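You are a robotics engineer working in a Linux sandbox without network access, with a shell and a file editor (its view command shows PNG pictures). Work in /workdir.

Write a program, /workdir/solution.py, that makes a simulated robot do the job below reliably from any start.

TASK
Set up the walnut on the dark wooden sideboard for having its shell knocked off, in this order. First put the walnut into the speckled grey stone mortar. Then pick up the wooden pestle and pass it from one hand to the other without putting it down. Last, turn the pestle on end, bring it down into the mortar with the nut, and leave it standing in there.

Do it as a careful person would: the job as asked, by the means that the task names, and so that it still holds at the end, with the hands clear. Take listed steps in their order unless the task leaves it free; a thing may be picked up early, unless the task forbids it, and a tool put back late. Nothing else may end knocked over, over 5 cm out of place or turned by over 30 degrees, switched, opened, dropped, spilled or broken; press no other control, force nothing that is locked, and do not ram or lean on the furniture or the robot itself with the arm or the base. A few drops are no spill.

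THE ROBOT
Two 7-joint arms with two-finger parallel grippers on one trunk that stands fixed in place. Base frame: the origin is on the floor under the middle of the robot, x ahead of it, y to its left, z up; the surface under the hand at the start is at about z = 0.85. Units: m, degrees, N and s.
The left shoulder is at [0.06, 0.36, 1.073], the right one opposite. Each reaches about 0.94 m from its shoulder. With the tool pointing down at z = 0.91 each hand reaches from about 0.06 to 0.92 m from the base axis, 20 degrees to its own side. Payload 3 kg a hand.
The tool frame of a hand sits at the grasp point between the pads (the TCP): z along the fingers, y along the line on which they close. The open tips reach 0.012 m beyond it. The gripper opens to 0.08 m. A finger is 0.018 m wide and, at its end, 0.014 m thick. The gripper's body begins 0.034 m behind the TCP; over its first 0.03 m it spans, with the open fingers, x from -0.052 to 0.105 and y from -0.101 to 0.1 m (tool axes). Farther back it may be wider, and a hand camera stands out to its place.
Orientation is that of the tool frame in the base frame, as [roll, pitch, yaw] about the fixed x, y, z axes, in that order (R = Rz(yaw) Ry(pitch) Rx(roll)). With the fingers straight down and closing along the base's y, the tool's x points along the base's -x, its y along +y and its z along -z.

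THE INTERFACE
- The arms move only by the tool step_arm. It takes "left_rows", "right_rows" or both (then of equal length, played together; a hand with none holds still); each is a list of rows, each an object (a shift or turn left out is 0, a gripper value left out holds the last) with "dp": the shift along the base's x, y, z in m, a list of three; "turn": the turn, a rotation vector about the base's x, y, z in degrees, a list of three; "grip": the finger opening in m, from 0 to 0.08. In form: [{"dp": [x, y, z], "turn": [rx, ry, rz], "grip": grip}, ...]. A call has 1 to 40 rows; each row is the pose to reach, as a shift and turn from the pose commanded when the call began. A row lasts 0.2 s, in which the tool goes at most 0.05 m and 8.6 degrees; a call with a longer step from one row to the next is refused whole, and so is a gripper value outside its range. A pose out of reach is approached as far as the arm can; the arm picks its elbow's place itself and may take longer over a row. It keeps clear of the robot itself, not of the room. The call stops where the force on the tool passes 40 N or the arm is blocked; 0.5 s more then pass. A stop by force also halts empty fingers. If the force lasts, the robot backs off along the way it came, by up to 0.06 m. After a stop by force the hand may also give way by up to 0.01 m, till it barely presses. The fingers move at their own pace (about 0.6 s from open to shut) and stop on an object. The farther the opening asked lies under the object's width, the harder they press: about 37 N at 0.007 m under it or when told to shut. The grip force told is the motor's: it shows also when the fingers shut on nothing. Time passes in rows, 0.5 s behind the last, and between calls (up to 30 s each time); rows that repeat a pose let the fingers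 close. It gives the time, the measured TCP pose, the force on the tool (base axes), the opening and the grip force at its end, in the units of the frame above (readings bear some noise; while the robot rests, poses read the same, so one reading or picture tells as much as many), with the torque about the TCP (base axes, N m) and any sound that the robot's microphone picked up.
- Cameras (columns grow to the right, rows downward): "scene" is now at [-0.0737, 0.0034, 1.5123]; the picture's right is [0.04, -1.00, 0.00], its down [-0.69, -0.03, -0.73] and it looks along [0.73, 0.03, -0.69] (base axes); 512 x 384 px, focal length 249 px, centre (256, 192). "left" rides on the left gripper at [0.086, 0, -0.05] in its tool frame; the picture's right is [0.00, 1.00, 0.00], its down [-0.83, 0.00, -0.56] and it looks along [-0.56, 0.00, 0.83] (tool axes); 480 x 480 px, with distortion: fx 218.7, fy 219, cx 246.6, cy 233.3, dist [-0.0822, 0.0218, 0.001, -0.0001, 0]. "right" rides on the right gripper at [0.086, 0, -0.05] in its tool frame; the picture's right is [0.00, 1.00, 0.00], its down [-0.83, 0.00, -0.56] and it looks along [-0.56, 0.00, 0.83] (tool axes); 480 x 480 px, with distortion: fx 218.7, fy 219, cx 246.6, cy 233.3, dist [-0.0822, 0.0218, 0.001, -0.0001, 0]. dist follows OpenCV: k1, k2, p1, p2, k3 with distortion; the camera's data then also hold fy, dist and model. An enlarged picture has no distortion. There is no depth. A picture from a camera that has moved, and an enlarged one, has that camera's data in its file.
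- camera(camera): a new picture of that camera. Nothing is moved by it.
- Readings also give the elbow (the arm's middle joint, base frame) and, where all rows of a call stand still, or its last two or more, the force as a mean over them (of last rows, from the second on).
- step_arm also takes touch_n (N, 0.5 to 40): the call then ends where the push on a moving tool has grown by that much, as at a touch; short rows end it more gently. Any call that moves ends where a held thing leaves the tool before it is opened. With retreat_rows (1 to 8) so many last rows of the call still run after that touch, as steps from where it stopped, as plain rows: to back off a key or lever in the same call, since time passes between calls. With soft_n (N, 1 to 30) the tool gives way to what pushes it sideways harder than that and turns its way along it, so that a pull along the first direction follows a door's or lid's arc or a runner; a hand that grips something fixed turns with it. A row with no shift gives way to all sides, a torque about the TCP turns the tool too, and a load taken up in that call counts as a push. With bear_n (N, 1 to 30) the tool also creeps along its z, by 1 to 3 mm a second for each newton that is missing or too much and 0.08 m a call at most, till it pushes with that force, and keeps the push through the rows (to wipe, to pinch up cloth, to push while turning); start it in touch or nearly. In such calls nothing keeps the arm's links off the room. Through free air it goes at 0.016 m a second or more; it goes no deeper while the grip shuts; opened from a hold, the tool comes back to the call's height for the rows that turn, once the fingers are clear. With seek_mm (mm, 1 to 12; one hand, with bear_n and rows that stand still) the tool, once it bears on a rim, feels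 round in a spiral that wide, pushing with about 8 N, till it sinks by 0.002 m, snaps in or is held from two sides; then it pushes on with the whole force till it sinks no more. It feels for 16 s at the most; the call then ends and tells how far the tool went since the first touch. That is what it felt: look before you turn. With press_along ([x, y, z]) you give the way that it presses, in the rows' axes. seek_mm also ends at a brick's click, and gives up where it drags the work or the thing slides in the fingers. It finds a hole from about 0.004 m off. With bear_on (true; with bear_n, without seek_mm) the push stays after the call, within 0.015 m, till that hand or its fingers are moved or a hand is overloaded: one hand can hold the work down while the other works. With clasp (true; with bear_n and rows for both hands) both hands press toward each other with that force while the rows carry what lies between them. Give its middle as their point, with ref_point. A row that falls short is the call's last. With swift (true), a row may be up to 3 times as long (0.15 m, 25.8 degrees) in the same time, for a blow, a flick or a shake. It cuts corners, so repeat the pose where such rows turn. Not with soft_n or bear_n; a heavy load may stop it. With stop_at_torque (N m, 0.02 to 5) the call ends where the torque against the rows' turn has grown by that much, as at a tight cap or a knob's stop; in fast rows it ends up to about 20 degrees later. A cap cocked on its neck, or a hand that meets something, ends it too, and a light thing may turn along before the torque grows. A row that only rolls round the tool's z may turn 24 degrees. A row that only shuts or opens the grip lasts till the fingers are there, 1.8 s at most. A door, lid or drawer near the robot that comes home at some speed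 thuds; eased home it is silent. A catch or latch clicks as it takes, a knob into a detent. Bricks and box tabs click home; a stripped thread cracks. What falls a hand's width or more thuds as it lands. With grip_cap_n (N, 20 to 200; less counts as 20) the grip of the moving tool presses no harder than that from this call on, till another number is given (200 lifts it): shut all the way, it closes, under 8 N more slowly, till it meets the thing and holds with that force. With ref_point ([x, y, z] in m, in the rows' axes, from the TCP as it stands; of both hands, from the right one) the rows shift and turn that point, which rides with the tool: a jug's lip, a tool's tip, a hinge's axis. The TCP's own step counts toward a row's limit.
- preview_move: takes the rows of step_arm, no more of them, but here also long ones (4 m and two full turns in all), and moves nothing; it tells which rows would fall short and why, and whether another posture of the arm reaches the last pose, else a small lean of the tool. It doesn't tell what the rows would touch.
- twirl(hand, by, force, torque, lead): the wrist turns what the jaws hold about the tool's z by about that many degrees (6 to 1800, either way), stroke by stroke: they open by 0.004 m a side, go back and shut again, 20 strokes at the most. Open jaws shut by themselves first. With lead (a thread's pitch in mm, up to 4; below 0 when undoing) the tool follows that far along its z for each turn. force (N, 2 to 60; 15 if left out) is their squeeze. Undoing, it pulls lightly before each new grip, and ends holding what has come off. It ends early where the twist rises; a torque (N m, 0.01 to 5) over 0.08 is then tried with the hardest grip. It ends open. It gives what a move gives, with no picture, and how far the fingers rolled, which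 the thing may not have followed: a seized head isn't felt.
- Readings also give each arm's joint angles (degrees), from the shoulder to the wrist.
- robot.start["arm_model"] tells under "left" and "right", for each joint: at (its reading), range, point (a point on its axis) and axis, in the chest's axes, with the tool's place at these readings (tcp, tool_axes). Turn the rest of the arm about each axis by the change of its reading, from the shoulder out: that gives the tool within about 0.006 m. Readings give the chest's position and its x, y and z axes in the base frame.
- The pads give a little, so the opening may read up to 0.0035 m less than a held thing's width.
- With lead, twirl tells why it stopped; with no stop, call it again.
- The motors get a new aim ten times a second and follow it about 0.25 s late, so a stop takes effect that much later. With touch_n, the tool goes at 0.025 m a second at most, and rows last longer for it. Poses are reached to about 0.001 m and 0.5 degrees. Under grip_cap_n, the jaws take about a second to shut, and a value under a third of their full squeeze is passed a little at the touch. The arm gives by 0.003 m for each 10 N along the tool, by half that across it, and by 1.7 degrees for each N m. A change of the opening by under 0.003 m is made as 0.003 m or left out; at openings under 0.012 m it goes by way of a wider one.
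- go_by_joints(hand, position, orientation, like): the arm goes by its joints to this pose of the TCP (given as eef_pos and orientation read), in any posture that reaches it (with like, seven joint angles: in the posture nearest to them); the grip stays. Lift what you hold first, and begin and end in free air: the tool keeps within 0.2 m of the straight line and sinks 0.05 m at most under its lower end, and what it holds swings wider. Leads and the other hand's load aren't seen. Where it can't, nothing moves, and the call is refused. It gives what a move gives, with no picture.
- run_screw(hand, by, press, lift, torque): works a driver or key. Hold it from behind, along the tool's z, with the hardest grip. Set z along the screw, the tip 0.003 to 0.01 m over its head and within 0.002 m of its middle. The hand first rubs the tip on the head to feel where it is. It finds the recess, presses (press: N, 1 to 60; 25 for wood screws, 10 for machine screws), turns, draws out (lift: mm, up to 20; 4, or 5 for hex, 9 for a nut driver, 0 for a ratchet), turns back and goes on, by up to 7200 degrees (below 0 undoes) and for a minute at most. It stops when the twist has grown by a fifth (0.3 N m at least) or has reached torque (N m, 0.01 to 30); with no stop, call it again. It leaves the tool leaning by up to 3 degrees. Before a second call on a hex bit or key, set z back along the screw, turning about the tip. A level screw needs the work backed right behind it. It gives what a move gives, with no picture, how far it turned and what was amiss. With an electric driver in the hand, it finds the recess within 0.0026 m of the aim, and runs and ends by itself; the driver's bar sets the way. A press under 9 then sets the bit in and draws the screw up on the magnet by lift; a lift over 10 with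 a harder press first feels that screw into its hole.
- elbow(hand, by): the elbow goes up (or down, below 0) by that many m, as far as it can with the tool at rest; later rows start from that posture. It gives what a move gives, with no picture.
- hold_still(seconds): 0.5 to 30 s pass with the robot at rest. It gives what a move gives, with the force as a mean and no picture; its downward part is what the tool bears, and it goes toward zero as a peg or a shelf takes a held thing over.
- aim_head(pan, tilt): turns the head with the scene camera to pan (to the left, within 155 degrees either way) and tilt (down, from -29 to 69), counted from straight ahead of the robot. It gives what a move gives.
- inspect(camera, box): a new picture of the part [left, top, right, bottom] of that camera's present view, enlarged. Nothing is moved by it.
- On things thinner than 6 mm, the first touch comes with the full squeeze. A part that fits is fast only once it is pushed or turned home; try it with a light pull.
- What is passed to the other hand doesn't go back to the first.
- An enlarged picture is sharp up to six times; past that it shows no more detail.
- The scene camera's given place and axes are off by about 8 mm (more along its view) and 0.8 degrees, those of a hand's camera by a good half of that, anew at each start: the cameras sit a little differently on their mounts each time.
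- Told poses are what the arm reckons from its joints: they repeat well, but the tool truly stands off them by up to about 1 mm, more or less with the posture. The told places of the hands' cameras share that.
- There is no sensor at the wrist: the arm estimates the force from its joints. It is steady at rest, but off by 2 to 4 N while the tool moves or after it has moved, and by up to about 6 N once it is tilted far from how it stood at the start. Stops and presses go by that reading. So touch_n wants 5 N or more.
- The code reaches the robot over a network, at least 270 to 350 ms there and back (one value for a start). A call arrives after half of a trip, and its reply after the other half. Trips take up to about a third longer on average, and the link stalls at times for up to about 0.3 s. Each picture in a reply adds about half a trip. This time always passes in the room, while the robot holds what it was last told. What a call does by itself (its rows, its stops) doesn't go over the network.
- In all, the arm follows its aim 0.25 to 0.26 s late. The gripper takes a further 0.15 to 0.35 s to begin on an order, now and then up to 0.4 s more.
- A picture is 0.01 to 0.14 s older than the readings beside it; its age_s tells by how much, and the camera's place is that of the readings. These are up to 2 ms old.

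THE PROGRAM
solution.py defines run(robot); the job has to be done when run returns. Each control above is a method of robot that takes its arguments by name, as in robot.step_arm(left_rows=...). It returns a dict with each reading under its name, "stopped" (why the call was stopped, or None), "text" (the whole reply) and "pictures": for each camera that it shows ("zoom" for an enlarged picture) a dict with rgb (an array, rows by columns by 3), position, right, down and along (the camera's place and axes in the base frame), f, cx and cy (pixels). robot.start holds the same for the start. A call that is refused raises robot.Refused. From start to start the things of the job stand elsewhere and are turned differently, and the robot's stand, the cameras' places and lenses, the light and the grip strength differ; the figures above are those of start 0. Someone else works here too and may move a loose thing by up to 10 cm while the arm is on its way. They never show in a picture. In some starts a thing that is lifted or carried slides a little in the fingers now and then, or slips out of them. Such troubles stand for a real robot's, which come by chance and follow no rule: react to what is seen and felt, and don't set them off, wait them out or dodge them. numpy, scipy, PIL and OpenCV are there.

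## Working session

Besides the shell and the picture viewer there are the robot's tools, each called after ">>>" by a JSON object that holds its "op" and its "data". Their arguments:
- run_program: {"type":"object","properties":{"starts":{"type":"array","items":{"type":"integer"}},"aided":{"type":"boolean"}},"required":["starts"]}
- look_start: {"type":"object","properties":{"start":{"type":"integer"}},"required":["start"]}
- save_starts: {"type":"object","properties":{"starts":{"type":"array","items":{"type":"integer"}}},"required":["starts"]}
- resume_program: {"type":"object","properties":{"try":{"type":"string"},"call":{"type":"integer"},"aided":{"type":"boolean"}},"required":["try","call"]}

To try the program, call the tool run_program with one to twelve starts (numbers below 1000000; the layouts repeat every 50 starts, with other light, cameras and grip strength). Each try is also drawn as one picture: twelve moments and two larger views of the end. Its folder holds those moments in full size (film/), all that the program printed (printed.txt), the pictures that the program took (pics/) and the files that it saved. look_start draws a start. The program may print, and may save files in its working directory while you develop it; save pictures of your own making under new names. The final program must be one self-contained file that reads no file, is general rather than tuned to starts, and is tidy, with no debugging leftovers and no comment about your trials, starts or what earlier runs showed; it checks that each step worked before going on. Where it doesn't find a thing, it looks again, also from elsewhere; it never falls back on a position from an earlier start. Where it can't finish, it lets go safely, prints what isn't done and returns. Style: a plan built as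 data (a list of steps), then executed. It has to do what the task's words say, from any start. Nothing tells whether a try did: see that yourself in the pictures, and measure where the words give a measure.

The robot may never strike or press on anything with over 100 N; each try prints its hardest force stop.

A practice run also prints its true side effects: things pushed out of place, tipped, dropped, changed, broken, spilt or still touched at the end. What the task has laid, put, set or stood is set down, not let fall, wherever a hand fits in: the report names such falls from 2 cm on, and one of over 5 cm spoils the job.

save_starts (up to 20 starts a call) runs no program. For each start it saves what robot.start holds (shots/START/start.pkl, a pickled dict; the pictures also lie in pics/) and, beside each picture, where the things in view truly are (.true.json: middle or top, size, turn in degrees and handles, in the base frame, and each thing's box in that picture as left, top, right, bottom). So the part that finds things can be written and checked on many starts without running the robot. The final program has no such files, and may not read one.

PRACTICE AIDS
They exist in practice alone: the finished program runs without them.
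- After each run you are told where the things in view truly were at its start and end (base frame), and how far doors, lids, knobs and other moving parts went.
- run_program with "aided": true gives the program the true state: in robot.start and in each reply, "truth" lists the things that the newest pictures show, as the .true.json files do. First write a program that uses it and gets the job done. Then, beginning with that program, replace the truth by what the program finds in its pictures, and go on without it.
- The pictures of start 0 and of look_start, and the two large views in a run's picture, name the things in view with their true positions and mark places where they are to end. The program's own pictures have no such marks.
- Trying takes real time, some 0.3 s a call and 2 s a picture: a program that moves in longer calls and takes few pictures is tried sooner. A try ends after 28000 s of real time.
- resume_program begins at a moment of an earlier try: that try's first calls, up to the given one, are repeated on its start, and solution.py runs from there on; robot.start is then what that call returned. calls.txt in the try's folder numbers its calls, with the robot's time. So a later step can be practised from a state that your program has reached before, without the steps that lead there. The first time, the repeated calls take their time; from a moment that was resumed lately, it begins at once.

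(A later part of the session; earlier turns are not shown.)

```bash
cd /workdir && ls && wc -l p*.py && cat p1_geo.py p2a.py
```

```text
build.sh
dev_tail.py
dv.py
ed.py
fake.py
ft.sh
kin.py
lib0.py
lk.py
m.py
mont.py
p1_geo.py
p2a.py
p2b.py
p3_plan.py
p4_hand.py
p5_job.py
pics
runs
shots
sol.py
solution.py
start0
summ.py
t_cal.py
t_see.py
t_sv.py
v
x1.py
  139 p1_geo.py
  127 p2a.py
  220 p2b.py
  208 p3_plan.py
  192 p4_hand.py
  426 p5_job.py
 1312 total
"""Walnut into the mortar, pestle from hand to hand, pestle stood in the mortar.

The job is the list PLAN at the end of this file. Things are found with the two
hand cameras, and every move is first played through on a model of the arm and
of the room. Lengths are in metres, angles in degrees, places in the base frame.
"""
from collections import namedtuple
from functools import lru_cache
from itertools import product

import cv2
import numpy as np
from scipy import ndimage
from scipy.spatial.distance import cdist
from scipy.spatial.transform import Rotation

# ------------------------------------------------------------------ shapes

X, Y, Z = np.eye(3)
TOP = 0.85                      # height of the sideboard's top
TOP_DEPTH = 0.48                # from its back edge to its front edge
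TOP_FREE = 0.67                 # from the record player to its right end
RIM, FLOOR = TOP + 0.09, TOP + 0.024    # heights of the mortar's rim and floor
RIM_INNER, RIM_OUTER = 0.05, 0.065

# Outlines as (place along the axis, radius); a pestle's axis points to its head.
PROFILE = {
    "walnut": [(-0.016 * np.cos(a), 0.0168 * np.sin(a)) for a in np.linspace(0, np.pi, 13)],
    "pestle": [(-0.074, 0), (-0.074, 0.0075), (-0.0655, 0.0128), (-0.043, 0.0102), (0.006, 0.0122),
               (0.049, 0.018), (0.063, 0.018), (0.074, 0.0105), (0.074, 0)],
    "mortar": [(-0.045, 0), (-0.045, 0.042), (-0.033, 0.042), (-0.005, 0.06), (0.025, 0.064),
               (0.045, 0.063), (0.045, 0)],
    "tin": [(0.012, 0), (0.012, 0.043), (0.015, 0.043), (0.015, 0)],
    "block": [(-0.005, 0), (-0.005, 0.027), (0.022, 0.027), (0.022, 0)],
}
MIDDLE = {"walnut": TOP + 0.0155, "pestle": TOP + 0.016, "mortar": TOP + 0.045,
          "tin": TOP + 0.015, "block": TOP + 0.022}

# ---------------------------------------------------------------- geometry

Thing = namedtuple("Thing", "centre axis")
Pose = namedtuple("Pose", "p R")


def unit(v):
    v = np.asarray(v, float)
    return v / np.maximum(np.linalg.norm(v, axis=-1, keepdims=True), 1e-12)


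def length(v):
    return np.linalg.norm(v, axis=-1)


def flat(v):
    return np.asarray(v, float) * [1, 1, 0]


def at_height(point, z):
    return flat(point) + z * Z


def turn(axis, angle):
    return Rotation.from_rotvec(unit(axis) * angle, degrees=True).as_matrix()


def turn_between(first, second):
    """Rotation vector that takes one orientation to the other."""
    return Rotation.from_matrix(second @ first.T).as_rotvec(degrees=True)


def angle_between(a, b):
    return float(np.degrees(np.arccos(np.clip(unit(a) @ unit(b), -1, 1))))


def swing(a, b):
    """Smallest rotation that takes direction a to direction b."""
    return turn(np.cross(a, b), angle_between(a, b))


def frame(z, x):
    """Orientation with this z axis and its x axis as near to x as can be."""
    z = unit(z)
    x = unit(x - z * (x @ z))
    return np.stack([x, np.cross(z, x), z], axis=1)


def to_base(pose, thing):
    return Thing(pose.p + pose.R @ thing.centre, pose.R @ thing.axis)


def to_tool(pose, thing):
    return Thing((thing.centre - pose.p) @ pose.R, thing.axis @ pose.R)


def shifted(pose, shift):
    return Pose(pose.p + shift, pose.R)


def backed(pose, distance):
    """The pose drawn back along the fingers."""
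    return shifted(pose, -distance * pose.R[:, 2])


def hand_boxes(opening):
    """The gripper as boxes (low corner, high corner) in its tool frame; fingers first."""
    half = opening / 2
    boxes = []
    for width, inner, outer, back, tip in ((0.009, 0, 0.014, -0.006, 0.012),
                                           (0.01, 0.009, 0.021, -0.016, -0.006),
                                           (0.0105, 0.012, 0.026, -0.034, -0.016)):
        boxes.append([(-width, half + inner, back), (width, half + outer, tip)])
        boxes.append([(-width, -half - outer, back), (width, -half - inner, tip)])
    boxes += [[(-0.021, -0.102, -0.07), (0.021, 0.102, -0.034)],
              [(-0.026, -0.104, -0.125), (0.026, 0.102, -0.07)],
              [(-0.052, -0.017, -0.082), (-0.02, 0.017, -0.044)],
              [(0.02, -0.008, -0.098), (0.075, 0.008, -0.066)],
              [(0.07, -0.015, -0.083), (0.106, 0.015, -0.047)]]
    return np.array(boxes)


class Board:
    """The sideboard's top: x runs from its back edge into the wall, y along it to the left."""

    def __init__(self, origin, toward_wall):
        self.origin = origin
        self.axes = frame(Z, toward_wall)

    def local(self, points):
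        return (points - self.origin) @ self.axes

    def place(self, x, y, z=TOP):
        return self.origin + np.stack(np.broadcast_arrays(x, y, z), axis=-1) @ self.axes.T

    def inset(self, points):
        """How far points lie within the free top, whose corner by the record player is the origin."""
        x, y, _ = np.moveaxis(self.local(points), -1, 0)
        return np.minimum.reduce([-x, x + TOP_DEPTH, -y, y + TOP_FREE])


# ---------------------------------------------------------------- pictures

def sample(image, pixels, outside=0.0):
    """Values of a one-channel image at (column, row) positions."""
    return ndimage.map_coordinates(image, [pixels[..., 1], pixels[..., 0]], order=1, cval=outside)


def fill(mask, pixels):
    """Paint the convex hull of the pixel positions into the mask."""
    hull = cv2.convexHull(np.round(np.clip(pixels, -9000, 9000) * 16).astype(np.int32).reshape(-1, 2))
    cv2.fillConvexPoly(mask, hull, 1, shift=4)


class View:
    """A hand camera's picture with its geometry and the pose of the hand that took it."""

    def __init__(self, picture, pose, opening, mount_error):
        self.rgb = cv2.GaussianBlur(np.asarray(picture["rgb"], np.float32), (0, 0), 0.8) + 4
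        self.shape = self.rgb.shape[:2]
        self.pose, self.opening = pose, opening
        self.position = np.array(picture["position"]) + pose.R @ mount_error[:3]
        told = np.array([picture["right"], picture["down"], picture["along"]]).T
        self.axes = turn(told[:, 2], mount_error[3]) @ told
        self.focal = np.array([picture["f"], picture.get("fy", picture["f"])])
        self.middle = np.array([picture["cx"], picture["cy"]]) - 0.5
        self.radial = np.array(picture.get("dist", (0, 0)))[:2]

    def _distortion(self, xy):
        r2 = np.minimum((xy ** 2).sum(-1, keepdims=True), 9)
        return 1 + self.radial[0] * r2 + self.radial[1] * r2 ** 2

    def project(self, points):
        local = (points - self.position) @ self.axes
        xy = local[..., :2] / np.maximum(local[..., 2:], 1e-3)
        return self.middle + self.focal * xy * self._distortion(xy)

    def on_level(self, pixels, z):
        """Where the rays through these pixels meet a height."""
        seen = xy = (pixels - self.middle) / self.focal
        for _ in range(6):
            xy = seen / self._distortion(xy)
        rays = np.concatenate([xy, np.ones_like(xy[..., :1])], axis=-1) @ self.axes.T
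        return self.position + rays * (z - self.position[2]) / np.minimum(rays[..., 2:], -1e-3)

    def scale(self, point):
        """Pixels a metre at this point."""
        return self.focal[0] / max((point - self.position) @ self.axes[:, 2], 0.02)

    def shows(self, points, border=3):
        """Which points lie in the picture and not behind the hand's own fingers or body."""
        pixels = self.project(points)
        inside = ((pixels > border) & (pixels < np.array(self.shape[::-1]) - 1 - border)).all(-1)
        eye = (self.position - self.pose.p) @ self.pose.R
        rays = ((points - self.position) @ self.pose.R)[..., None, None, :] + 1e-9
        crossings = (hand_boxes(self.opening)[:7] + [[-0.0008], [0.0008]] - eye) / rays
        enter, leave = crossings.min(-2).max(-1), crossings.max(-2).min(-1)
        return inside & ~((enter < np.minimum(leave, 0.97)) & (leave > 0)).any(-1)

    def balance(self, top_points):
        """Colour maps that don't depend on the light, with the dark wood at these points as reference."""
        pixels = self.project(top_points[self.shows(top_points)]).astype(int)
        wood = self.rgb[pixels[:, 1], pixels[:, 0]] if len(pixels) > 20 else self.rgb.reshape(-1, 3)
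        red, green, blue = np.moveaxis(self.rgb / np.median(wood, axis=0) * [1.5, 1, 0.72], 2, 0)
        self.bright = green
        self.grey = np.clip((0.3 - (red - blue) / (red + blue)) / 0.14, 0, 1)
        self.tan = np.maximum(green - 1.15 * blue, 0)
        self.yellow = (blue < 0.475 * green) & (self.tan > 0.8)


def strongest_fall(image, pixels, normals, reach):
    """Along each normal: how far away the image falls most steeply, and by how much."""
    reach = int(np.ceil(reach))
    steps = np.arange(-reach - 4, reach + 5)
    profiles = sample(image, pixels[:, None] + steps[:, None] * normals[:, None], np.nan)
    falls = np.nan_to_num(ndimage.correlate1d(profiles, [0.2, 0.4, 0.4, 0, -0.4, -0.4, -0.2], axis=1))
    best = np.argmax((falls * (1 - 0.4 * (steps / reach) ** 2))[:, 4:-4], axis=1) + 4
    before, peak, after = (falls[np.arange(len(best)), best + k] for k in (-1, 0, 1))
    fraction = 0.5 * (after - before) / np.maximum(2 * peak - before - after, 1e-9)
    return steps[best] + np.clip(fraction, -1, 1), peak


def robust_step(slopes, misses, weights, spread):
    """Least-squares change of the parameters, in which far-off misses count little."""
    step, trust = np.zeros(slopes.shape[1]), np.ones(len(misses))
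    for _ in range(6):
        weighted = slopes.T * (weights * trust)
        step = np.linalg.solve(weighted @ slopes + 0.05 * np.eye(len(step)), weighted @ misses)
        trust = 1 / (1 + ((misses - slopes @ step) / spread) ** 2) ** 2
    return step


def pad_edges(opening):
    """Points on the outline of the dark finger pads with their ways along it and outward (tool frame)."""
    half, rows = opening / 2, []
    for side, t in product((-1, 1), np.linspace(0.15, 0.85, 8)):
        across = side * (half + 0.002 + 0.0065 * t)
        rows += [[(0.00875, across, 0.0097), Y, Z],
                 [(-0.00875, across, -0.0056), Y, -X],
                 [(0.00875, side * (half + 0.0093), -0.005 + 0.014 * t), Z, side * Y]]
    return np.moveaxis(np.array(rows), 1, 0)


def find_mount_error(picture, pose, opening):
    """Shift (tool frame) and roll of a hand camera from its told place, and how well the pads fit it."""
    points, along, outward = pad_edges(opening) @ pose.R.T
    points = points + pose.p
    view = View(picture, pose, opening, np.zeros(4))
    dark = -np.log(view.rgb.mean(2))
    sideways, depths = np.arange(-0.014, 0.0141, 0.0007), np.arange(-0.024, 0.0241, 0.002)
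    shifts = np.array(list(product(sideways, sideways, depths))) @ view.axes.T
    inside, outside = (sample(dark, view.project(points + step * outward - shifts[:, None]))
                       for step in (-0.001, 0.001))
    error = np.append(shifts[np.argmax(np.clip(inside - outside, -0.5, 0.5).mean(1))] @ pose.R, 0)
    nudges = np.diag([0.001, 0.001, 0.001, 0.5])
    for _ in range(3):
        view = View(picture, pose, opening, error)
        pixels = view.project(points)
        tangents = unit(view.project(points + 0.001 * along) - pixels)
        normals = view.project(points + 0.001 * outward) - pixels
        normals = unit(normals - tangents * (normals * tangents).sum(1, keepdims=True))
        misses, falls = strongest_fall(dark, pixels, normals, 4)
        slopes = np.stack([((View(picture, pose, opening, error + nudge).project(points) - pixels) * normals).sum(1)
                           for nudge in nudges], axis=1)
        error = error + nudges @ robust_step(slopes, misses, np.clip(falls / 0.4, 0, 1), 2.5)
    return error, np.mean((np.abs(misses) < 2) & (falls > 0.2))
```

```bash
cd /workdir && cat p2b.py
```

```text
# ---------------------------------------------------------- finding things

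def surface(name, thing, spacing=0.004, around=48):
    """Grid of points on a thing: along its outline by round its axis."""
    corners = np.array(PROFILE[name], float)
    rings = np.concatenate([np.linspace(a, b, int(length(b - a) / spacing) + 1, endpoint=False)
                            for a, b in zip(corners, corners[1:])] + [corners[-1:]])
    axes = frame(thing.axis, X if abs(thing.axis[0]) < 0.7 else Y)
    angles = np.linspace(0, 2 * np.pi, around + 1)[:, None]
    circle = np.cos(angles) * axes[:, 0] + np.sin(angles) * axes[:, 1]
    return thing.centre + rings[:, :1, None] * thing.axis + rings[:, 1:, None] * circle


def silhouette(view, name, thing):
    mask = np.zeros(view.shape, np.uint8)
    pixels = view.project(surface(name, thing, spacing=1, around=24))
    for i in range(len(pixels) - 1):
        fill(mask, pixels[i:i + 2])
    return mask


def outline(view, name, thing):
    """Visible points on the thing that form its outline, and the outward normals in the picture."""
    points = surface(name, thing)
    pixels = view.project(points)
    a, b = pixels[1:, 1:] - pixels[:-1, :-1], pixels[1:, :-1] - pixels[:-1, 1:]
    facing = a[..., 0] * b[..., 1] > a[..., 1] * b[..., 0]
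    i, j = np.nonzero(facing != np.roll(facing, 1, axis=1))
    k, m = np.nonzero(facing[1:] != facing[:-1])
    first = np.concatenate([points[i, j], points[k + 1, m]])
    second = np.concatenate([points[i + 1, j], points[k + 1, m + 1]])
    middles = (first + second) / 2
    normals = unit(view.project(second) - view.project(first))[:, ::-1] * [1, -1]
    mask = silhouette(view, name, thing).astype(float)
    fall = sum(side * sample(mask, view.project(middles) - 2.5 * side * normals) for side in (1, -1))
    keep = (np.abs(fall) > 0.7) & view.shows(middles)
    return middles[keep], (normals * np.sign(fall)[:, None])[keep]


def slides(*directions):
    return [(0.001 * unit(d), np.zeros(3)) for d in directions]


def turns(*axes):
    return [(np.zeros(3), 0.015 * unit(a)) for a in axes]


def resting(name):
    """The ways in which a thing can move while it rests on the top."""
    return slides(X, Y) + (turns(Z) if name == "pestle" else [])


def fit(views, name, thing, freedoms, reach=0.008, board=None):
    """Move a thing's outline onto the edges in the views; gives the thing and the share that matches.

    With a board, only the outline that stands against its top counts.
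    """
    images = [v.grey if name == "mortar" else np.log(v.tan + 0.15) for v in views]
    shifts, spins = np.moveaxis(np.array(freedoms), 1, 0)
    for share in (1, 0.8, 0.5, 0.3, 0.2, 0):
        slopes, misses, falls, spreads = [], [], [], []
        for view, image in zip(views, images):
            points, normals = outline(view, name, thing)
            if board is not None:
                keep = board.local(view.on_level(view.project(points), TOP))[:, 0] < -0.012
                points, normals = points[keep], normals[keep]
            pixels = view.project(points)
            span = max(3, share * reach * view.scale(thing.centre))
            miss, fall = strongest_fall(image, pixels, normals, span)
            moved = points + shifts[:, None] + np.cross(spins[:, None], points - thing.centre)
            slopes.append(((view.project(moved) - pixels) * normals).sum(-1).T)
            misses.append(miss)
            falls.append(fall)
            spreads.append(np.full(len(miss), max(2.5, 0.5 * span)))
        slopes, misses, falls, spreads = map(np.concatenate, (slopes, misses, falls, spreads))
        if len(misses) < 12:
            return thing, 0.0
        step = robust_step(slopes, misses, np.clip(falls / 0.4, 0, 1), spreads)
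        thing = Thing(thing.centre + step @ shifts, Rotation.from_rotvec(step @ spins).apply(thing.axis))
    leeway = max(2.0, 0.0018 * views[0].scale(thing.centre))
    return thing, float(np.mean((np.abs(misses - slopes @ step) < leeway) & (falls > 0.15)))


def find_board(views):
    """The sideboard, from the line where its top meets the wall and from the record player's tone arm."""
    along, angles, places = np.arange(-0.15, 0.3, 0.005), np.arange(-14, 14.1, 0.25), np.arange(0.6, 1.05, 0.002)
    x = places[:, None] - np.tan(np.radians(angles))[:, None, None] * along
    edge = np.stack(np.broadcast_arrays(x, along, TOP), axis=-1)
    score = 0
    for view in views:
        wall = view.grey * np.clip(view.bright / 1.5, 0, 1)
        beyond, before = (sample(wall, view.project(edge + step * X), np.nan) for step in (0.009, -0.009))
        score = score + np.nan_to_num(beyond - before).mean(-1) / len(views)
    i, j = np.unravel_index(np.argmax(score), score.shape)
    if score[i, j] < 0.15:
        return None
    board = Board(places[j] * X, turn(Z, angles[i]) @ X)

    along = np.arange(0.1, 0.75, 0.002)
    rod = board.place(np.arange(-0.37, -0.21, 0.005), along[:, None], TOP + 0.119)
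    score = 0
    for view in views:
        white = view.grey * np.clip(view.bright / 2, 0, 1)
        right, on, left = (sample(white, view.project(rod + step * Y), np.nan) for step in (-0.018, 0, 0.018))
        score = np.maximum(score, np.nan_to_num(on - np.maximum(left, right)).mean(-1))
    if score.max() < 0.2:
        return None
    return Board(board.place(0, along[np.argmax(score)] - 0.05, 0), board.axes[:, 0])


def find_mortar(view, board):
    """The mortar is where grey speckles fill its shape at its foot, its belly and its rim."""
    shade = np.log(view.bright)
    speckles = cv2.medianBlur(np.abs(shade - cv2.GaussianBlur(shade, (0, 0), 3)).astype(np.float32), 5)
    stone = view.grey * np.clip((cv2.blur(speckles, (5, 5)) - 0.012) / 0.02, 0, 1)
    places = board.place(np.arange(-TOP_DEPTH + 0.03, -0.055, 0.008)[:, None],
                         np.arange(-TOP_FREE + 0.02, -0.04, 0.008), 0).reshape(-1, 3)
    circle = np.array([turn(Z, a) @ X for a in range(0, 360, 30)])
    body = np.concatenate([radius * circle + z * Z for radius, z in
                           ((0.036, TOP + 0.01), (0.054, TOP + 0.05), (0.057, RIM), (0.03, RIM))])
    points = places[:, None] + body
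    seen = view.shows(points)
    score = (sample(stone, view.project(points)) * seen).sum(1) / np.maximum(seen.sum(1), 0.75 * len(body))
    if score.max() < 0.5:
        return None, 0.0
    guess = Thing(at_height(places[np.argmax(score)], MIDDLE["mortar"]), Z)
    return fit([view], "mortar", guess, slides(X, Y), 0.012, board)


def blobs(view, board, mask):
    """Patches of the mask that lie on the sideboard in full view, each as a mask and its pixels."""
    square = np.ones((3, 3), np.uint8)
    mask = cv2.morphologyEx(mask.astype(np.uint8), cv2.MORPH_CLOSE, square)
    mask = cv2.morphologyEx(ndimage.binary_fill_holes(mask).astype(np.uint8), cv2.MORPH_OPEN, square)
    count, labels, stats, middles = cv2.connectedComponentsWithStats(mask)
    for label in range(1, count):
        if stats[label, cv2.CC_STAT_AREA] >= 25 and board.inset(view.on_level(middles[label], MIDDLE["pestle"])) > -0.03:
            patch = labels == label
            fringe = cv2.dilate(patch.astype(np.uint8), square, iterations=2) > patch
            if view.shows(view.on_level(np.argwhere(fringe)[:, ::-1], TOP), 0).mean() > 0.97:
                yield patch, np.argwhere(patch)[:, ::-1].astype(float)


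def overlap(a, b):
    return np.logical_and(a, b).sum() / max(np.logical_or(a, b).sum(), 1)


def match_blob(view, name, mask, pixels):
    """Best place of a lying thing to explain a patch, and how well the two overlap."""
    level = MIDDLE[name] + (0 if name == "pestle" else np.mean(PROFILE[name], axis=0)[0])
    spots = view.on_level(pixels, level)
    guesses = [Thing(at_height(view.on_level(pixels.mean(0), level), MIDDLE[name]), Z)]
    if name == "pestle":
        axis = np.linalg.eigh(np.cov(spots.T))[1][:, -1]
        along = (spots - spots.mean(0)) @ axis
        centre = spots.mean(0) + axis * (along.min() + along.max()) / 2
        guesses = [Thing(centre, unit(side * axis + 0.045 * Z)) for side in (1, -1)]
    best = None, 0.0
    for thing in guesses:
        if overlap(silhouette(view, name, thing), mask) > 0.35:
            thing = fit([view], name, thing, resting(name))[0]
            match = overlap(silhouette(view, name, thing), mask)
            best = max(best, (thing, match), key=lambda found: found[1])
    return best


def find_things(view, board, wanted):
    """Those of the wanted things that this view shows well on the sideboard: name -> (thing, quality)."""
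    found = {}
    taken = np.zeros(view.shape, np.uint8)
    mortar, quality = find_mortar(view, board)
    if quality > 0.6:
        found["mortar"] = mortar, quality
        taken |= silhouette(view, "mortar", mortar)
    for names, masks in ((["tin"], [view.yellow, view.tan > 0.8]),
                         (["pestle", "block", "walnut"], [view.tan > level for level in (0.3, 0.38, 0.48)])):
        options = [(name, mask, *match_blob(view, name, mask, pixels))
                   for whole in masks for mask, pixels in blobs(view, board, whole & (taken == 0))
                   for name in names if name in wanted]
        for name, mask, thing, match in sorted(options, key=lambda option: -option[3]):
            if match > 0.6 and name not in found and taken[mask].mean() < 0.3:
                found[name] = thing, match
                taken |= cv2.dilate(silhouette(view, name, thing), np.ones((5, 5), np.uint8))
    return found


def find_nut_in_mortar(views, mortar):
    """The walnut as the one coloured patch within the mortar's opening, or None."""
    view = views[0]
    opening = np.zeros(view.shape, np.uint8)
    circle = np.array([turn(Z, a) @ X for a in range(0, 360, 15)])
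    fill(opening, view.project(at_height(mortar.centre, RIM) + 0.048 * circle))
    coloured = cv2.blur(((view.grey < 0.3) & (opening > 0)).astype(np.float32), (3, 3))
    steps = np.arange(-0.028, 0.029, 0.002)
    places = at_height(mortar.centre, FLOOR + 0.0155) + np.array([(x, y, 0) for x, y in product(steps, steps)
                                                                   if np.hypot(x, y) < 0.028])
    disc = np.concatenate([r * circle for r in (0.005, 0.01, 0.014)]) @ frame(places[0] - view.position, X).T
    score = sample(coloured, view.project(places[:, None] + disc)).mean(1)
    if score.max() < 0.4:
        return None
    nut, quality = fit([view], "walnut", Thing(places[score > score.max() - 0.02].mean(0), Z), slides(X, Y), 0.005)
    return nut if quality > 0.3 else None


def find_pestle_in_mortar(views, mortar):
    return None


def find_held_pestle(views, pose, hold):
    """The pestle in a hand, where it may have slid along the pads or swung between them; or None."""
    best = None, 0.35
    for angle in (0, -12, 12, -25, 25, -40, 40):
        guess = to_base(Pose(pose.p, pose.R @ turn(Y, angle)), hold)
        freedoms = slides(*pose.R.T) + turns(pose.R[:, 1], np.cross(pose.R[:, 1], guess.axis))
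        best = max(best, fit(views, "pestle", guess, freedoms), key=lambda found: found[1])
        if best[1] > 0.7:
            break
    return best[0]
```

```bash
cd /workdir && cat p3_plan.py p4_hand.py
```

```text
# ------------------------------------------------- models of arm and room

Posture = namedtuple("Posture", "angles tool points axes")
Balls = namedtuple("Balls", "centres radii")

# What stands fixed, as boxes in the sideboard's frame.
FIXTURES = np.array([[(0.005, -2, 0), (1, 2, 3)],                       # wall
                     [(-0.02, -2, 0), (1, 0.01 - TOP_FREE, 3)],         # door frame
                     [(-0.21, -2, TOP + 0.66), (1, 2, 3)],              # shelf
                     [(-0.11, -2, TOP + 0.54), (1, 2, 3)],              # its brackets
                     [(-0.475, 0, 0), (-0.117, 0.42, TOP + 0.11)],      # record player
                     [(-0.42, 0.025, 0), (-0.14, 0.4, TOP + 0.135)],    # its tone arm and platter
                     [(-0.022, -0.08, 0), (1, -0.02, TOP + 0.145)]])    # its plug and lead
# Half length and radius of a cylinder round each loose thing.
BULK = {"walnut": (0.016, 0.018), "pestle": (0.074, 0.018), "mortar": (0.045, RIM_OUTER),
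        "tin": (0.015, 0.045), "block": (0.023, 0.034)}


class Arm:
    """An arm's joints. Like the robot, it follows poses with as little joint motion as it can."""

    def __init__(self, model, chest, inward):
        self.rest, self.limits = np.array(model["at"]), np.array(model["range"])
        self.limits[0], self.limits[2] = (-100, 110), (-80, 80)     # keeps the elbow up
        self.limits[3, 0] = 34                                      # and short of straight
        self.points = chest.p + np.array(model["point"]) @ chest.R.T
        self.axes = unit(model["axis"]) @ chest.R.T
        self.crosses = np.cross(np.eye(3), self.axes[:, None])
        self.tool = Pose(chest.p + chest.R @ model["tcp"], chest.R @ np.array(model["tool_axes"]).T)
        self.inward = inward

    def posture(self, angles):
        change = np.radians(angles - self.rest)[:, None, None]
        spins = np.eye(3) + np.sin(change) * self.crosses + (1 - np.cos(change)) * (self.crosses @ self.crosses)
        rotation, shift, points, axes = np.eye(3), np.zeros(3), [], []
        for point, axis, spin in zip(self.points, self.axes, spins):
            points.append(rotation @ point + shift)
            axes.append(rotation @ axis)
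            rotation = rotation @ spin
            shift = points[-1] - rotation @ point
        tool = Pose(rotation @ self.tool.p + shift, rotation @ self.tool.R)
        return Posture(angles, tool, np.array(points), np.array(axes))

    def leeway(self, posture):
        """Degrees from the nearest joint limit."""
        return min((posture.angles - self.limits[:, 0]).min(), (self.limits[:, 1] - posture.angles).min())

    def follow(self, posture, poses):
        """The postures along these poses, or None if the arm can't get through."""
        postures, least = [], min(2, self.leeway(posture) - 1)
        for pose in poses:
            for _ in range(8):
                twist = 0.5 * np.cross(posture.tool.R.T, pose.R.T).sum(0)
                miss = np.concatenate([pose.p - posture.tool.p, 0.3 * twist])
                if length(miss) < 0.0004:
                    break
                rates = np.vstack([np.cross(posture.axes, posture.tool.p - posture.points).T, 0.3 * posture.axes.T])
                step = rates.T @ np.linalg.solve(rates @ rates.T + 5e-5 * np.eye(6), miss)
                posture = self.posture(posture.angles + np.degrees(step))
            if length(miss) >= 0.0004 or self.leeway(posture) < least:
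                return None
            postures.append(posture)
        return postures

    def links(self, posture):
        """Balls that cover elbow, forearm and wrist."""
        elbow, wrist = posture.points[3:5]
        back = posture.axes[4] * np.sign(posture.axes[4] @ (elbow - wrist))
        forearm = np.array([(0.38, 0, 0.07), (0.3, 0, 0.065), (0.22, 0, 0.065), (0.14, 0.06, 0.05),
                            (0.07, 0.08, 0.05), (0, 0.075, 0.062), (0, 0, 0.058)])
        flange = np.array([(0, 0, -0.15, 0.05), (0, 0, -0.2, 0.05), (0, 0, -0.25, 0.055),
                           (0.04, 0.06, -0.13, 0.033), (0.04, -0.06, -0.13, 0.033)])
        return Balls(np.vstack([elbow, wrist + forearm[:, :2] @ [back, self.inward * posture.axes[5]],
                                posture.tool.p + flange[:, :3] @ posture.tool.R.T]),
                     np.concatenate([[0.09], forearm[:, 2], flange[:, 3]]))


@lru_cache(maxsize=64)
def hand_points(opening):
    """Points along all edges of the gripper (tool frame)."""
    edges = []
    for box, corner, axis in product(hand_boxes(opening), product((0, 1), repeat=3), range(3)):
        if corner[axis] == 0:
            start, span = box[corner, range(3)], (box[1] - box[0]) * np.eye(3)[axis]
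            edges.append(np.linspace(start, start + span, int(length(span) / 0.012) + 2))
    return np.unique(np.concatenate(edges).round(5), axis=0)


def box_distance(points, boxes):
    gaps = np.maximum(boxes[:, 0] - points[:, None], points[:, None] - boxes[:, 1])
    return (length(np.maximum(gaps, 0)) + np.minimum(gaps.max(-1), 0)).min(-1)


def over_top(points):
    """The top's height is known well, so the space over it counts ten times as much as other space."""
    return 10 * (points[:, 2].min() - TOP - 0.001)


class Room:
    """The sideboard, and where the loose things on it were last seen."""

    def __init__(self):
        self.board = None
        self.things = {}

    def distance(self, points, without=()):
        """From points to the nearest obstacle other than the sideboard's top."""
        nearest = box_distance(self.board.local(points), FIXTURES) if self.board else np.ones(len(points))
        for name, thing in self.things.items():
            if name not in without:
                along = (points - thing.centre) @ thing.axis
                across = length(points - thing.centre - along[:, None] * thing.axis)
                gaps = np.stack([np.abs(along), across], axis=-1) - BULK[name]
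                if name == "mortar":
                    gaps[:, 1] = np.maximum(gaps[:, 1], RIM_INNER - across)
                nearest = np.minimum(nearest, length(np.maximum(gaps, 0)) + np.minimum(gaps.max(-1), 0))
        return nearest

    def top_points(self):
        """Points spread over the free top; before it is found, over the space in front of the robot."""
        if self.board is None:
            return np.array(list(product(np.arange(0.45, 0.76, 0.02), np.arange(-0.15, 0.26, 0.02), [TOP])))
        return self.board.place(np.arange(0.02 - TOP_DEPTH, -0.01, 0.02)[:, None],
                                np.arange(0.02 - TOP_FREE, -0.01, 0.02)).reshape(-1, 3)

    def in_mortar(self, name):
        return name in self.things and length(flat(self.things[name].centre - self.things["mortar"].centre)) < 0.055


# ------------------------------------------------------------ planning moves

def path(start, goal, step=0.035, long_way=False):
    """Poses at even steps to the goal; the roll about the fingers may go the long way round."""
    tilt = swing(start.R[:, 2], goal.R[:, 2])
    roll = turn_between(tilt @ start.R, goal.R) @ goal.R[:, 2]
    roll -= 360 * np.sign(roll) * long_way
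    tilt = turn_between(np.eye(3), tilt)
    count = int(max(length(goal.p - start.p), 0.006 * np.hypot(length(tilt), roll)) / step) + 1
    shares = np.arange(1, count + 1)[:, None] / count
    tilts, rolls = (Rotation.from_rotvec(shares * whole, degrees=True).as_matrix() for whole in (tilt, roll * Z))
    return [Pose(*pair) for pair in zip(start.p + shares * (goal.p - start.p), tilts @ start.R @ rolls)]


def routes(start, goal, step):
    """Ways to the goal: the straight one, then higher ones that keep nearer to the robot."""
    for long_way in (False, True):
        yield path(start, goal, step, long_way)
        for back, height in product((0, 0.07, 0.16), (RIM + 0.09, RIM + 0.16, RIM + 0.23)):
            depth = max(start.p[0], goal.p[0]) - back
            up, over = (Pose(np.array([min(end.p[0], depth), end.p[1], max(end.p[2], height)]), end.R)
                        for end in (start, goal))
            yield path(start, up, step) + path(up, over, step, long_way) + path(over, goal, step)


def through(poses, step):
    return [pose for start, goal in zip(poses, poses[1:]) for pose in path(start, goal, step)]


def held(slant, along, depth):
    """A thing between the pads (tool frame).

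    Its axis slants by so much from the fingers toward the camera; it is gripped at
    this place along its axis, which lies so far beyond the TCP.
    """
    axis = turn(Y, slant) @ Z
    return Thing(depth * Z - along * axis, axis)


def pose_for(hold, thing, across):
    """The hand's pose that has a held thing at this place, with the fingers closing along `across`.

    Where the thing lies along both fingers as before a rake, `across` is the tool's x instead.
    """
    rotation = frame(thing.axis, across) @ frame(hold.axis, Y if abs(hold.axis[1]) < 0.7 else X).T
    return Pose(thing.centre - rotation @ hold.centre, rotation)


def around(axis, every):
    """Directions at right angles to an axis, from a level one on."""
    level = np.cross(axis, Z if abs(axis[2]) < 0.9 else X)
    return [turn(axis, angle) @ unit(level) for angle in np.arange(0, 360, every)]


def hover(pose, distance=0.1):
    """Where the hand waits before it goes in to a pose: drawn back, and above all loose things."""
    back = backed(pose, distance)
    return Pose(at_height(back.p, max(back.p[2], RIM + 0.045)), pose.R)


def facing(place, heading, lean):
    """A pose with the fingers down and leaning toward the heading, and the camera behind them."""
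    return Pose(np.array(place), turn(Z, heading) @ turn(Y, -lean) @ frame(-Z, -X))


def reach_into(mortar, rotation, opening):
    """The lowest pose with the fingers through the middle of the mortar's opening."""
    points = hand_points(opening) @ rotation.T
    middle = -0.032 * flat(rotation[:, 2])
    across = length(flat(points) - middle)
    over_rim = (across > RIM_INNER) & (across < RIM_OUTER + 0.008)
    return Pose(at_height(mortar.centre - middle, RIM + 0.0025 - points[over_rim, 2].min()), rotation)


def penalty(have, want):
    """Nothing where there is as much as wanted, rising to 1 where there is none."""
    return max(0.0, 1 - have / want) ** 2


# ------------------------------------------------------------------ the hands

class Setback(Exception):
    """A step didn't work out; its text says what was seen or felt."""


# One way to do something: how the thing is held, the hand's roll about it, the poses to go through
# and, once it has been tried on the model, the hand and its last posture.
Option = namedtuple("Option", "cost hold across poses hand posture", defaults=(None, None))


def cheapest(options):
    return min(filter(None, options), key=lambda option: option.cost, default=None)


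class Hand:
    """One arm with its gripper and camera: plans its moves, makes them and checks them."""

    def __init__(self, robot, readings, room, side):
        self.robot, self.readings, self.room, self.side = robot, readings, room, side
        self.outward = 1 if side == "left" else -1
        chest = Pose(np.array(readings["chest position"]), np.array(readings["chest axes"]).T)
        self.arm = Arm(readings["arm_model"][side], chest, -self.outward)
        self.rest = facing((0.42, 0.52 * self.outward, TOP + 0.3), 0, 0)
        self.parked = self.arm.follow(self.posture, path(self.pose, self.rest))[-1]
        self.other = None
        self.load, self.hold = None, None       # what it carries, and how (tool frame)
        self.way_out = []                       # poses that lead back into free air
        self.missed = []                        # poses that it has failed to get to
        self.mount_error, self.mount_quality = np.zeros(4), 0.0

    @property
    def pose(self):
        angles = self.readings[f"{self.side}_orientation"]
        return Pose(np.array(self.readings[f"{self.side}_eef_pos"]),
                    Rotation.from_euler("xyz", angles, degrees=True).as_matrix())

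    @property
    def opening(self):
        return float(self.readings[f"{self.side}_opening"])

    @property
    def posture(self):
        return self.arm.posture(np.array(self.readings[f"{self.side}_joint angles"]))

    def clearances(self, postures, opening, without, other):
        """Free space round the arm, the hand and its load in each posture, given the other arm's posture."""
        other_links, other_boxes = self.other.arm.links(other), hand_boxes(self.other.opening)
        for posture in postures:
            links, tool = self.arm.links(posture), posture.tool
            points = tool.p + hand_points(opening) @ tool.R.T
            centres, radii = np.vstack([links.centres, points]), np.append(links.radii, np.zeros(len(points)))
            if self.load:
                (half, radius), load = BULK[self.load], to_base(tool, self.hold)
                beads = load.centre + np.linspace(radius - half, half - radius, 7)[:, None] * load.axis
                centres, radii = np.vstack([centres, beads]), np.append(radii, np.full(7, radius))
            distances = np.minimum.reduce([self.room.distance(centres, without),
                                           box_distance((centres - other.tool.p) @ other.tool.R, other_boxes),
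                                           (cdist(centres, other_links.centres) - other_links.radii).min(-1)])
            yield min((distances - radii).min(), (links.centres[:, 2] - links.radii).min() - TOP, over_top(points))

    def route(self, goal, opening, then=()):
        """A free way to the goal from which the arm can go on through further poses, or None."""
        start, best = self.posture, (0.5, None)
        for poses in routes(self.pose, goal, 0.025 if self.load else 0.035):
            postures = self.arm.follow(start, poses + through([goal, *then], 0.035))
            if postures:
                spaces = list(self.clearances([start] + postures[:len(poses)], opening, (), self.other.posture))
                wanted = min(0.03, spaces[0] - 0.002, max(spaces[-1] - 0.002, 0.003))
                if min(spaces) >= wanted:
                    return poses
                best = max(best, (min(spaces) / 0.03, poses), key=lambda way: way[0])
        return best[1]

    def rehearse(self, option, opening, without, other, least_space=0.007):
        """The option with the cost of its nearness to joint limits and obstacles added; None if it can't be done."""
        first, last = option.poses[0], option.poses[-1]
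        points = last.p + hand_points(opening) @ last.R.T
        if min(self.room.distance(points, without).min(), over_top(points)) < least_space:
            return None
        for long_way in (False, True):
            postures = self.arm.follow(self.posture, path(self.pose, first, 0.12, long_way) + option.poses[1:])
            if postures:
                postures = postures[-len(option.poses):]
                space = min(self.clearances(postures, opening, without, other))
                leeway = min(map(self.arm.leeway, postures))
                motion = np.abs(postures[0].angles - self.posture.angles).max()
                misses = sum(length(pose.p - last.p) < 0.06 and length(turn_between(pose.R, last.R)) < 12
                             for pose in self.missed)
                if space >= least_space:
                    strain = 4 * penalty(space, 0.035) + 2 * penalty(leeway, 20) + motion / 600 + 3 * misses
                    return option._replace(cost=option.cost + strain, hand=self, posture=postures[-1])
        return None

    def choose(self, options, opening, without=(), other=None, routed=False):
        """The cheapest option that can be done, or None. The other arm counts as parked unless given."""
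        best = None
        for option in sorted(options, key=lambda option: option.cost):
            if option.cost >= (best.cost if best else np.inf) - 0.2:
                break
            option = self.rehearse(option, opening, without, other or self.other.parked)
            if cheapest([best, option]) is not best and (
                    not routed or self.route(option.poses[0], opening, option.poses[1:])):
                best = option
        return best

    def _step(self, rows, **limits):
        self.readings.update(self.robot.step_arm(**{f"{self.side}_rows": rows}, **limits))
        self.check_load()
        return self.readings["stopped"]

    def check_load(self):
        if self.load and self.readings["stopped"]:
            self.readings.update(self.robot.hold_still(seconds=0.5), stopped=self.readings["stopped"])
        if self.load and self.opening < 0.012:
            name, self.load = self.load, None
            raise Setback(f"the {name} has left the {self.side} hand")

    def follow(self, poses, opening=None, **limits):
        """Go through the poses; tells whether the robot stopped the hand on the way."""
        grip = {} if opening is None else {"grip": opening}
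        while poses:
            start, rows = self.pose, []
            for pose in poses[:40]:
                twist = turn_between(start.R, pose.R)
                if length(twist) > 140:
                    break
                rows.append({"dp": (pose.p - start.p).tolist(), "turn": twist.tolist(), **grip})
            goal, poses = poses[len(rows) - 1], poses[len(rows):]
            if self._step(rows, **limits):
                return True
            if length(goal.p - self.pose.p) > 0.006 or length(turn_between(goal.R, self.pose.R)) > 2.5:
                self.missed.append(goal)
                raise Setback(f"the {self.side} hand fell short of its goal")
        return False

    def travel(self, goal, opening=None, then=()):
        """Go to a pose through free air."""
        poses = self.route(goal, opening or self.opening, then)
        if poses is None:
            raise Setback(f"the {self.side} hand has no free way")
        if self.follow(poses, opening):
            raise Setback(f"the {self.side} hand was stopped on its way")

    def feel(self, goals, force=10, step=0.005):
        """Go slowly in straight lines; tells whether the hand touched something first."""
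        return self.follow(through([self.pose, *goals], step), touch_n=force)

    def edge_in(self, goal):
        self.way_out.insert(0, self.pose)
        if self.feel([goal]):
            self.missed.append(goal)
            raise Setback(f"the {self.side} hand touched something on its way in")

    def back_out(self):
        goals, self.way_out = self.way_out, []
        if self.follow(through([self.pose, *goals], 0.015)):
            raise Setback(f"the {self.side} hand was stopped on its way out")

    def park(self):
        if length(self.rest.p - self.pose.p) > 0.02:
            self.travel(self.rest)
            if abs(self.posture.angles[2]) > 25:
                self.readings.update(self.robot.elbow(hand=self.side, by=0.1))

    def open(self, opening):
        self.load = None
        self._step([{"grip": opening}])

    def shut_on(self, name, hold, widths):
        """Close the fingers and check by their opening that they have the thing."""
        before = self.opening
        self._step([{"grip": 0.0}])
        if not widths[0] < self.opening < widths[1]:
            width = self.opening
            self.open(min(before, 0.08))
            raise Setback(f"the {self.side} fingers shut to {1000 * width:.0f} mm, which is not the {name}")
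        self.load, self.hold = name, hold
        self.room.things.pop(name, None)

    def look(self):
        """Take a picture; with the fingers wide open it also shows how the camera sits on its mount."""
        picture = self.robot.camera(camera=self.side)["pictures"][self.side]
        if self.opening > 0.078 and self.mount_quality < 0.95:
            error, quality = find_mount_error(picture, self.pose, 0.08)
            if quality > max(0.5, self.mount_quality):
                self.mount_error, self.mount_quality = error, quality
        view = View(picture, self.pose, self.opening, self.mount_error)
        view.balance(self.room.top_points())
        return view
```

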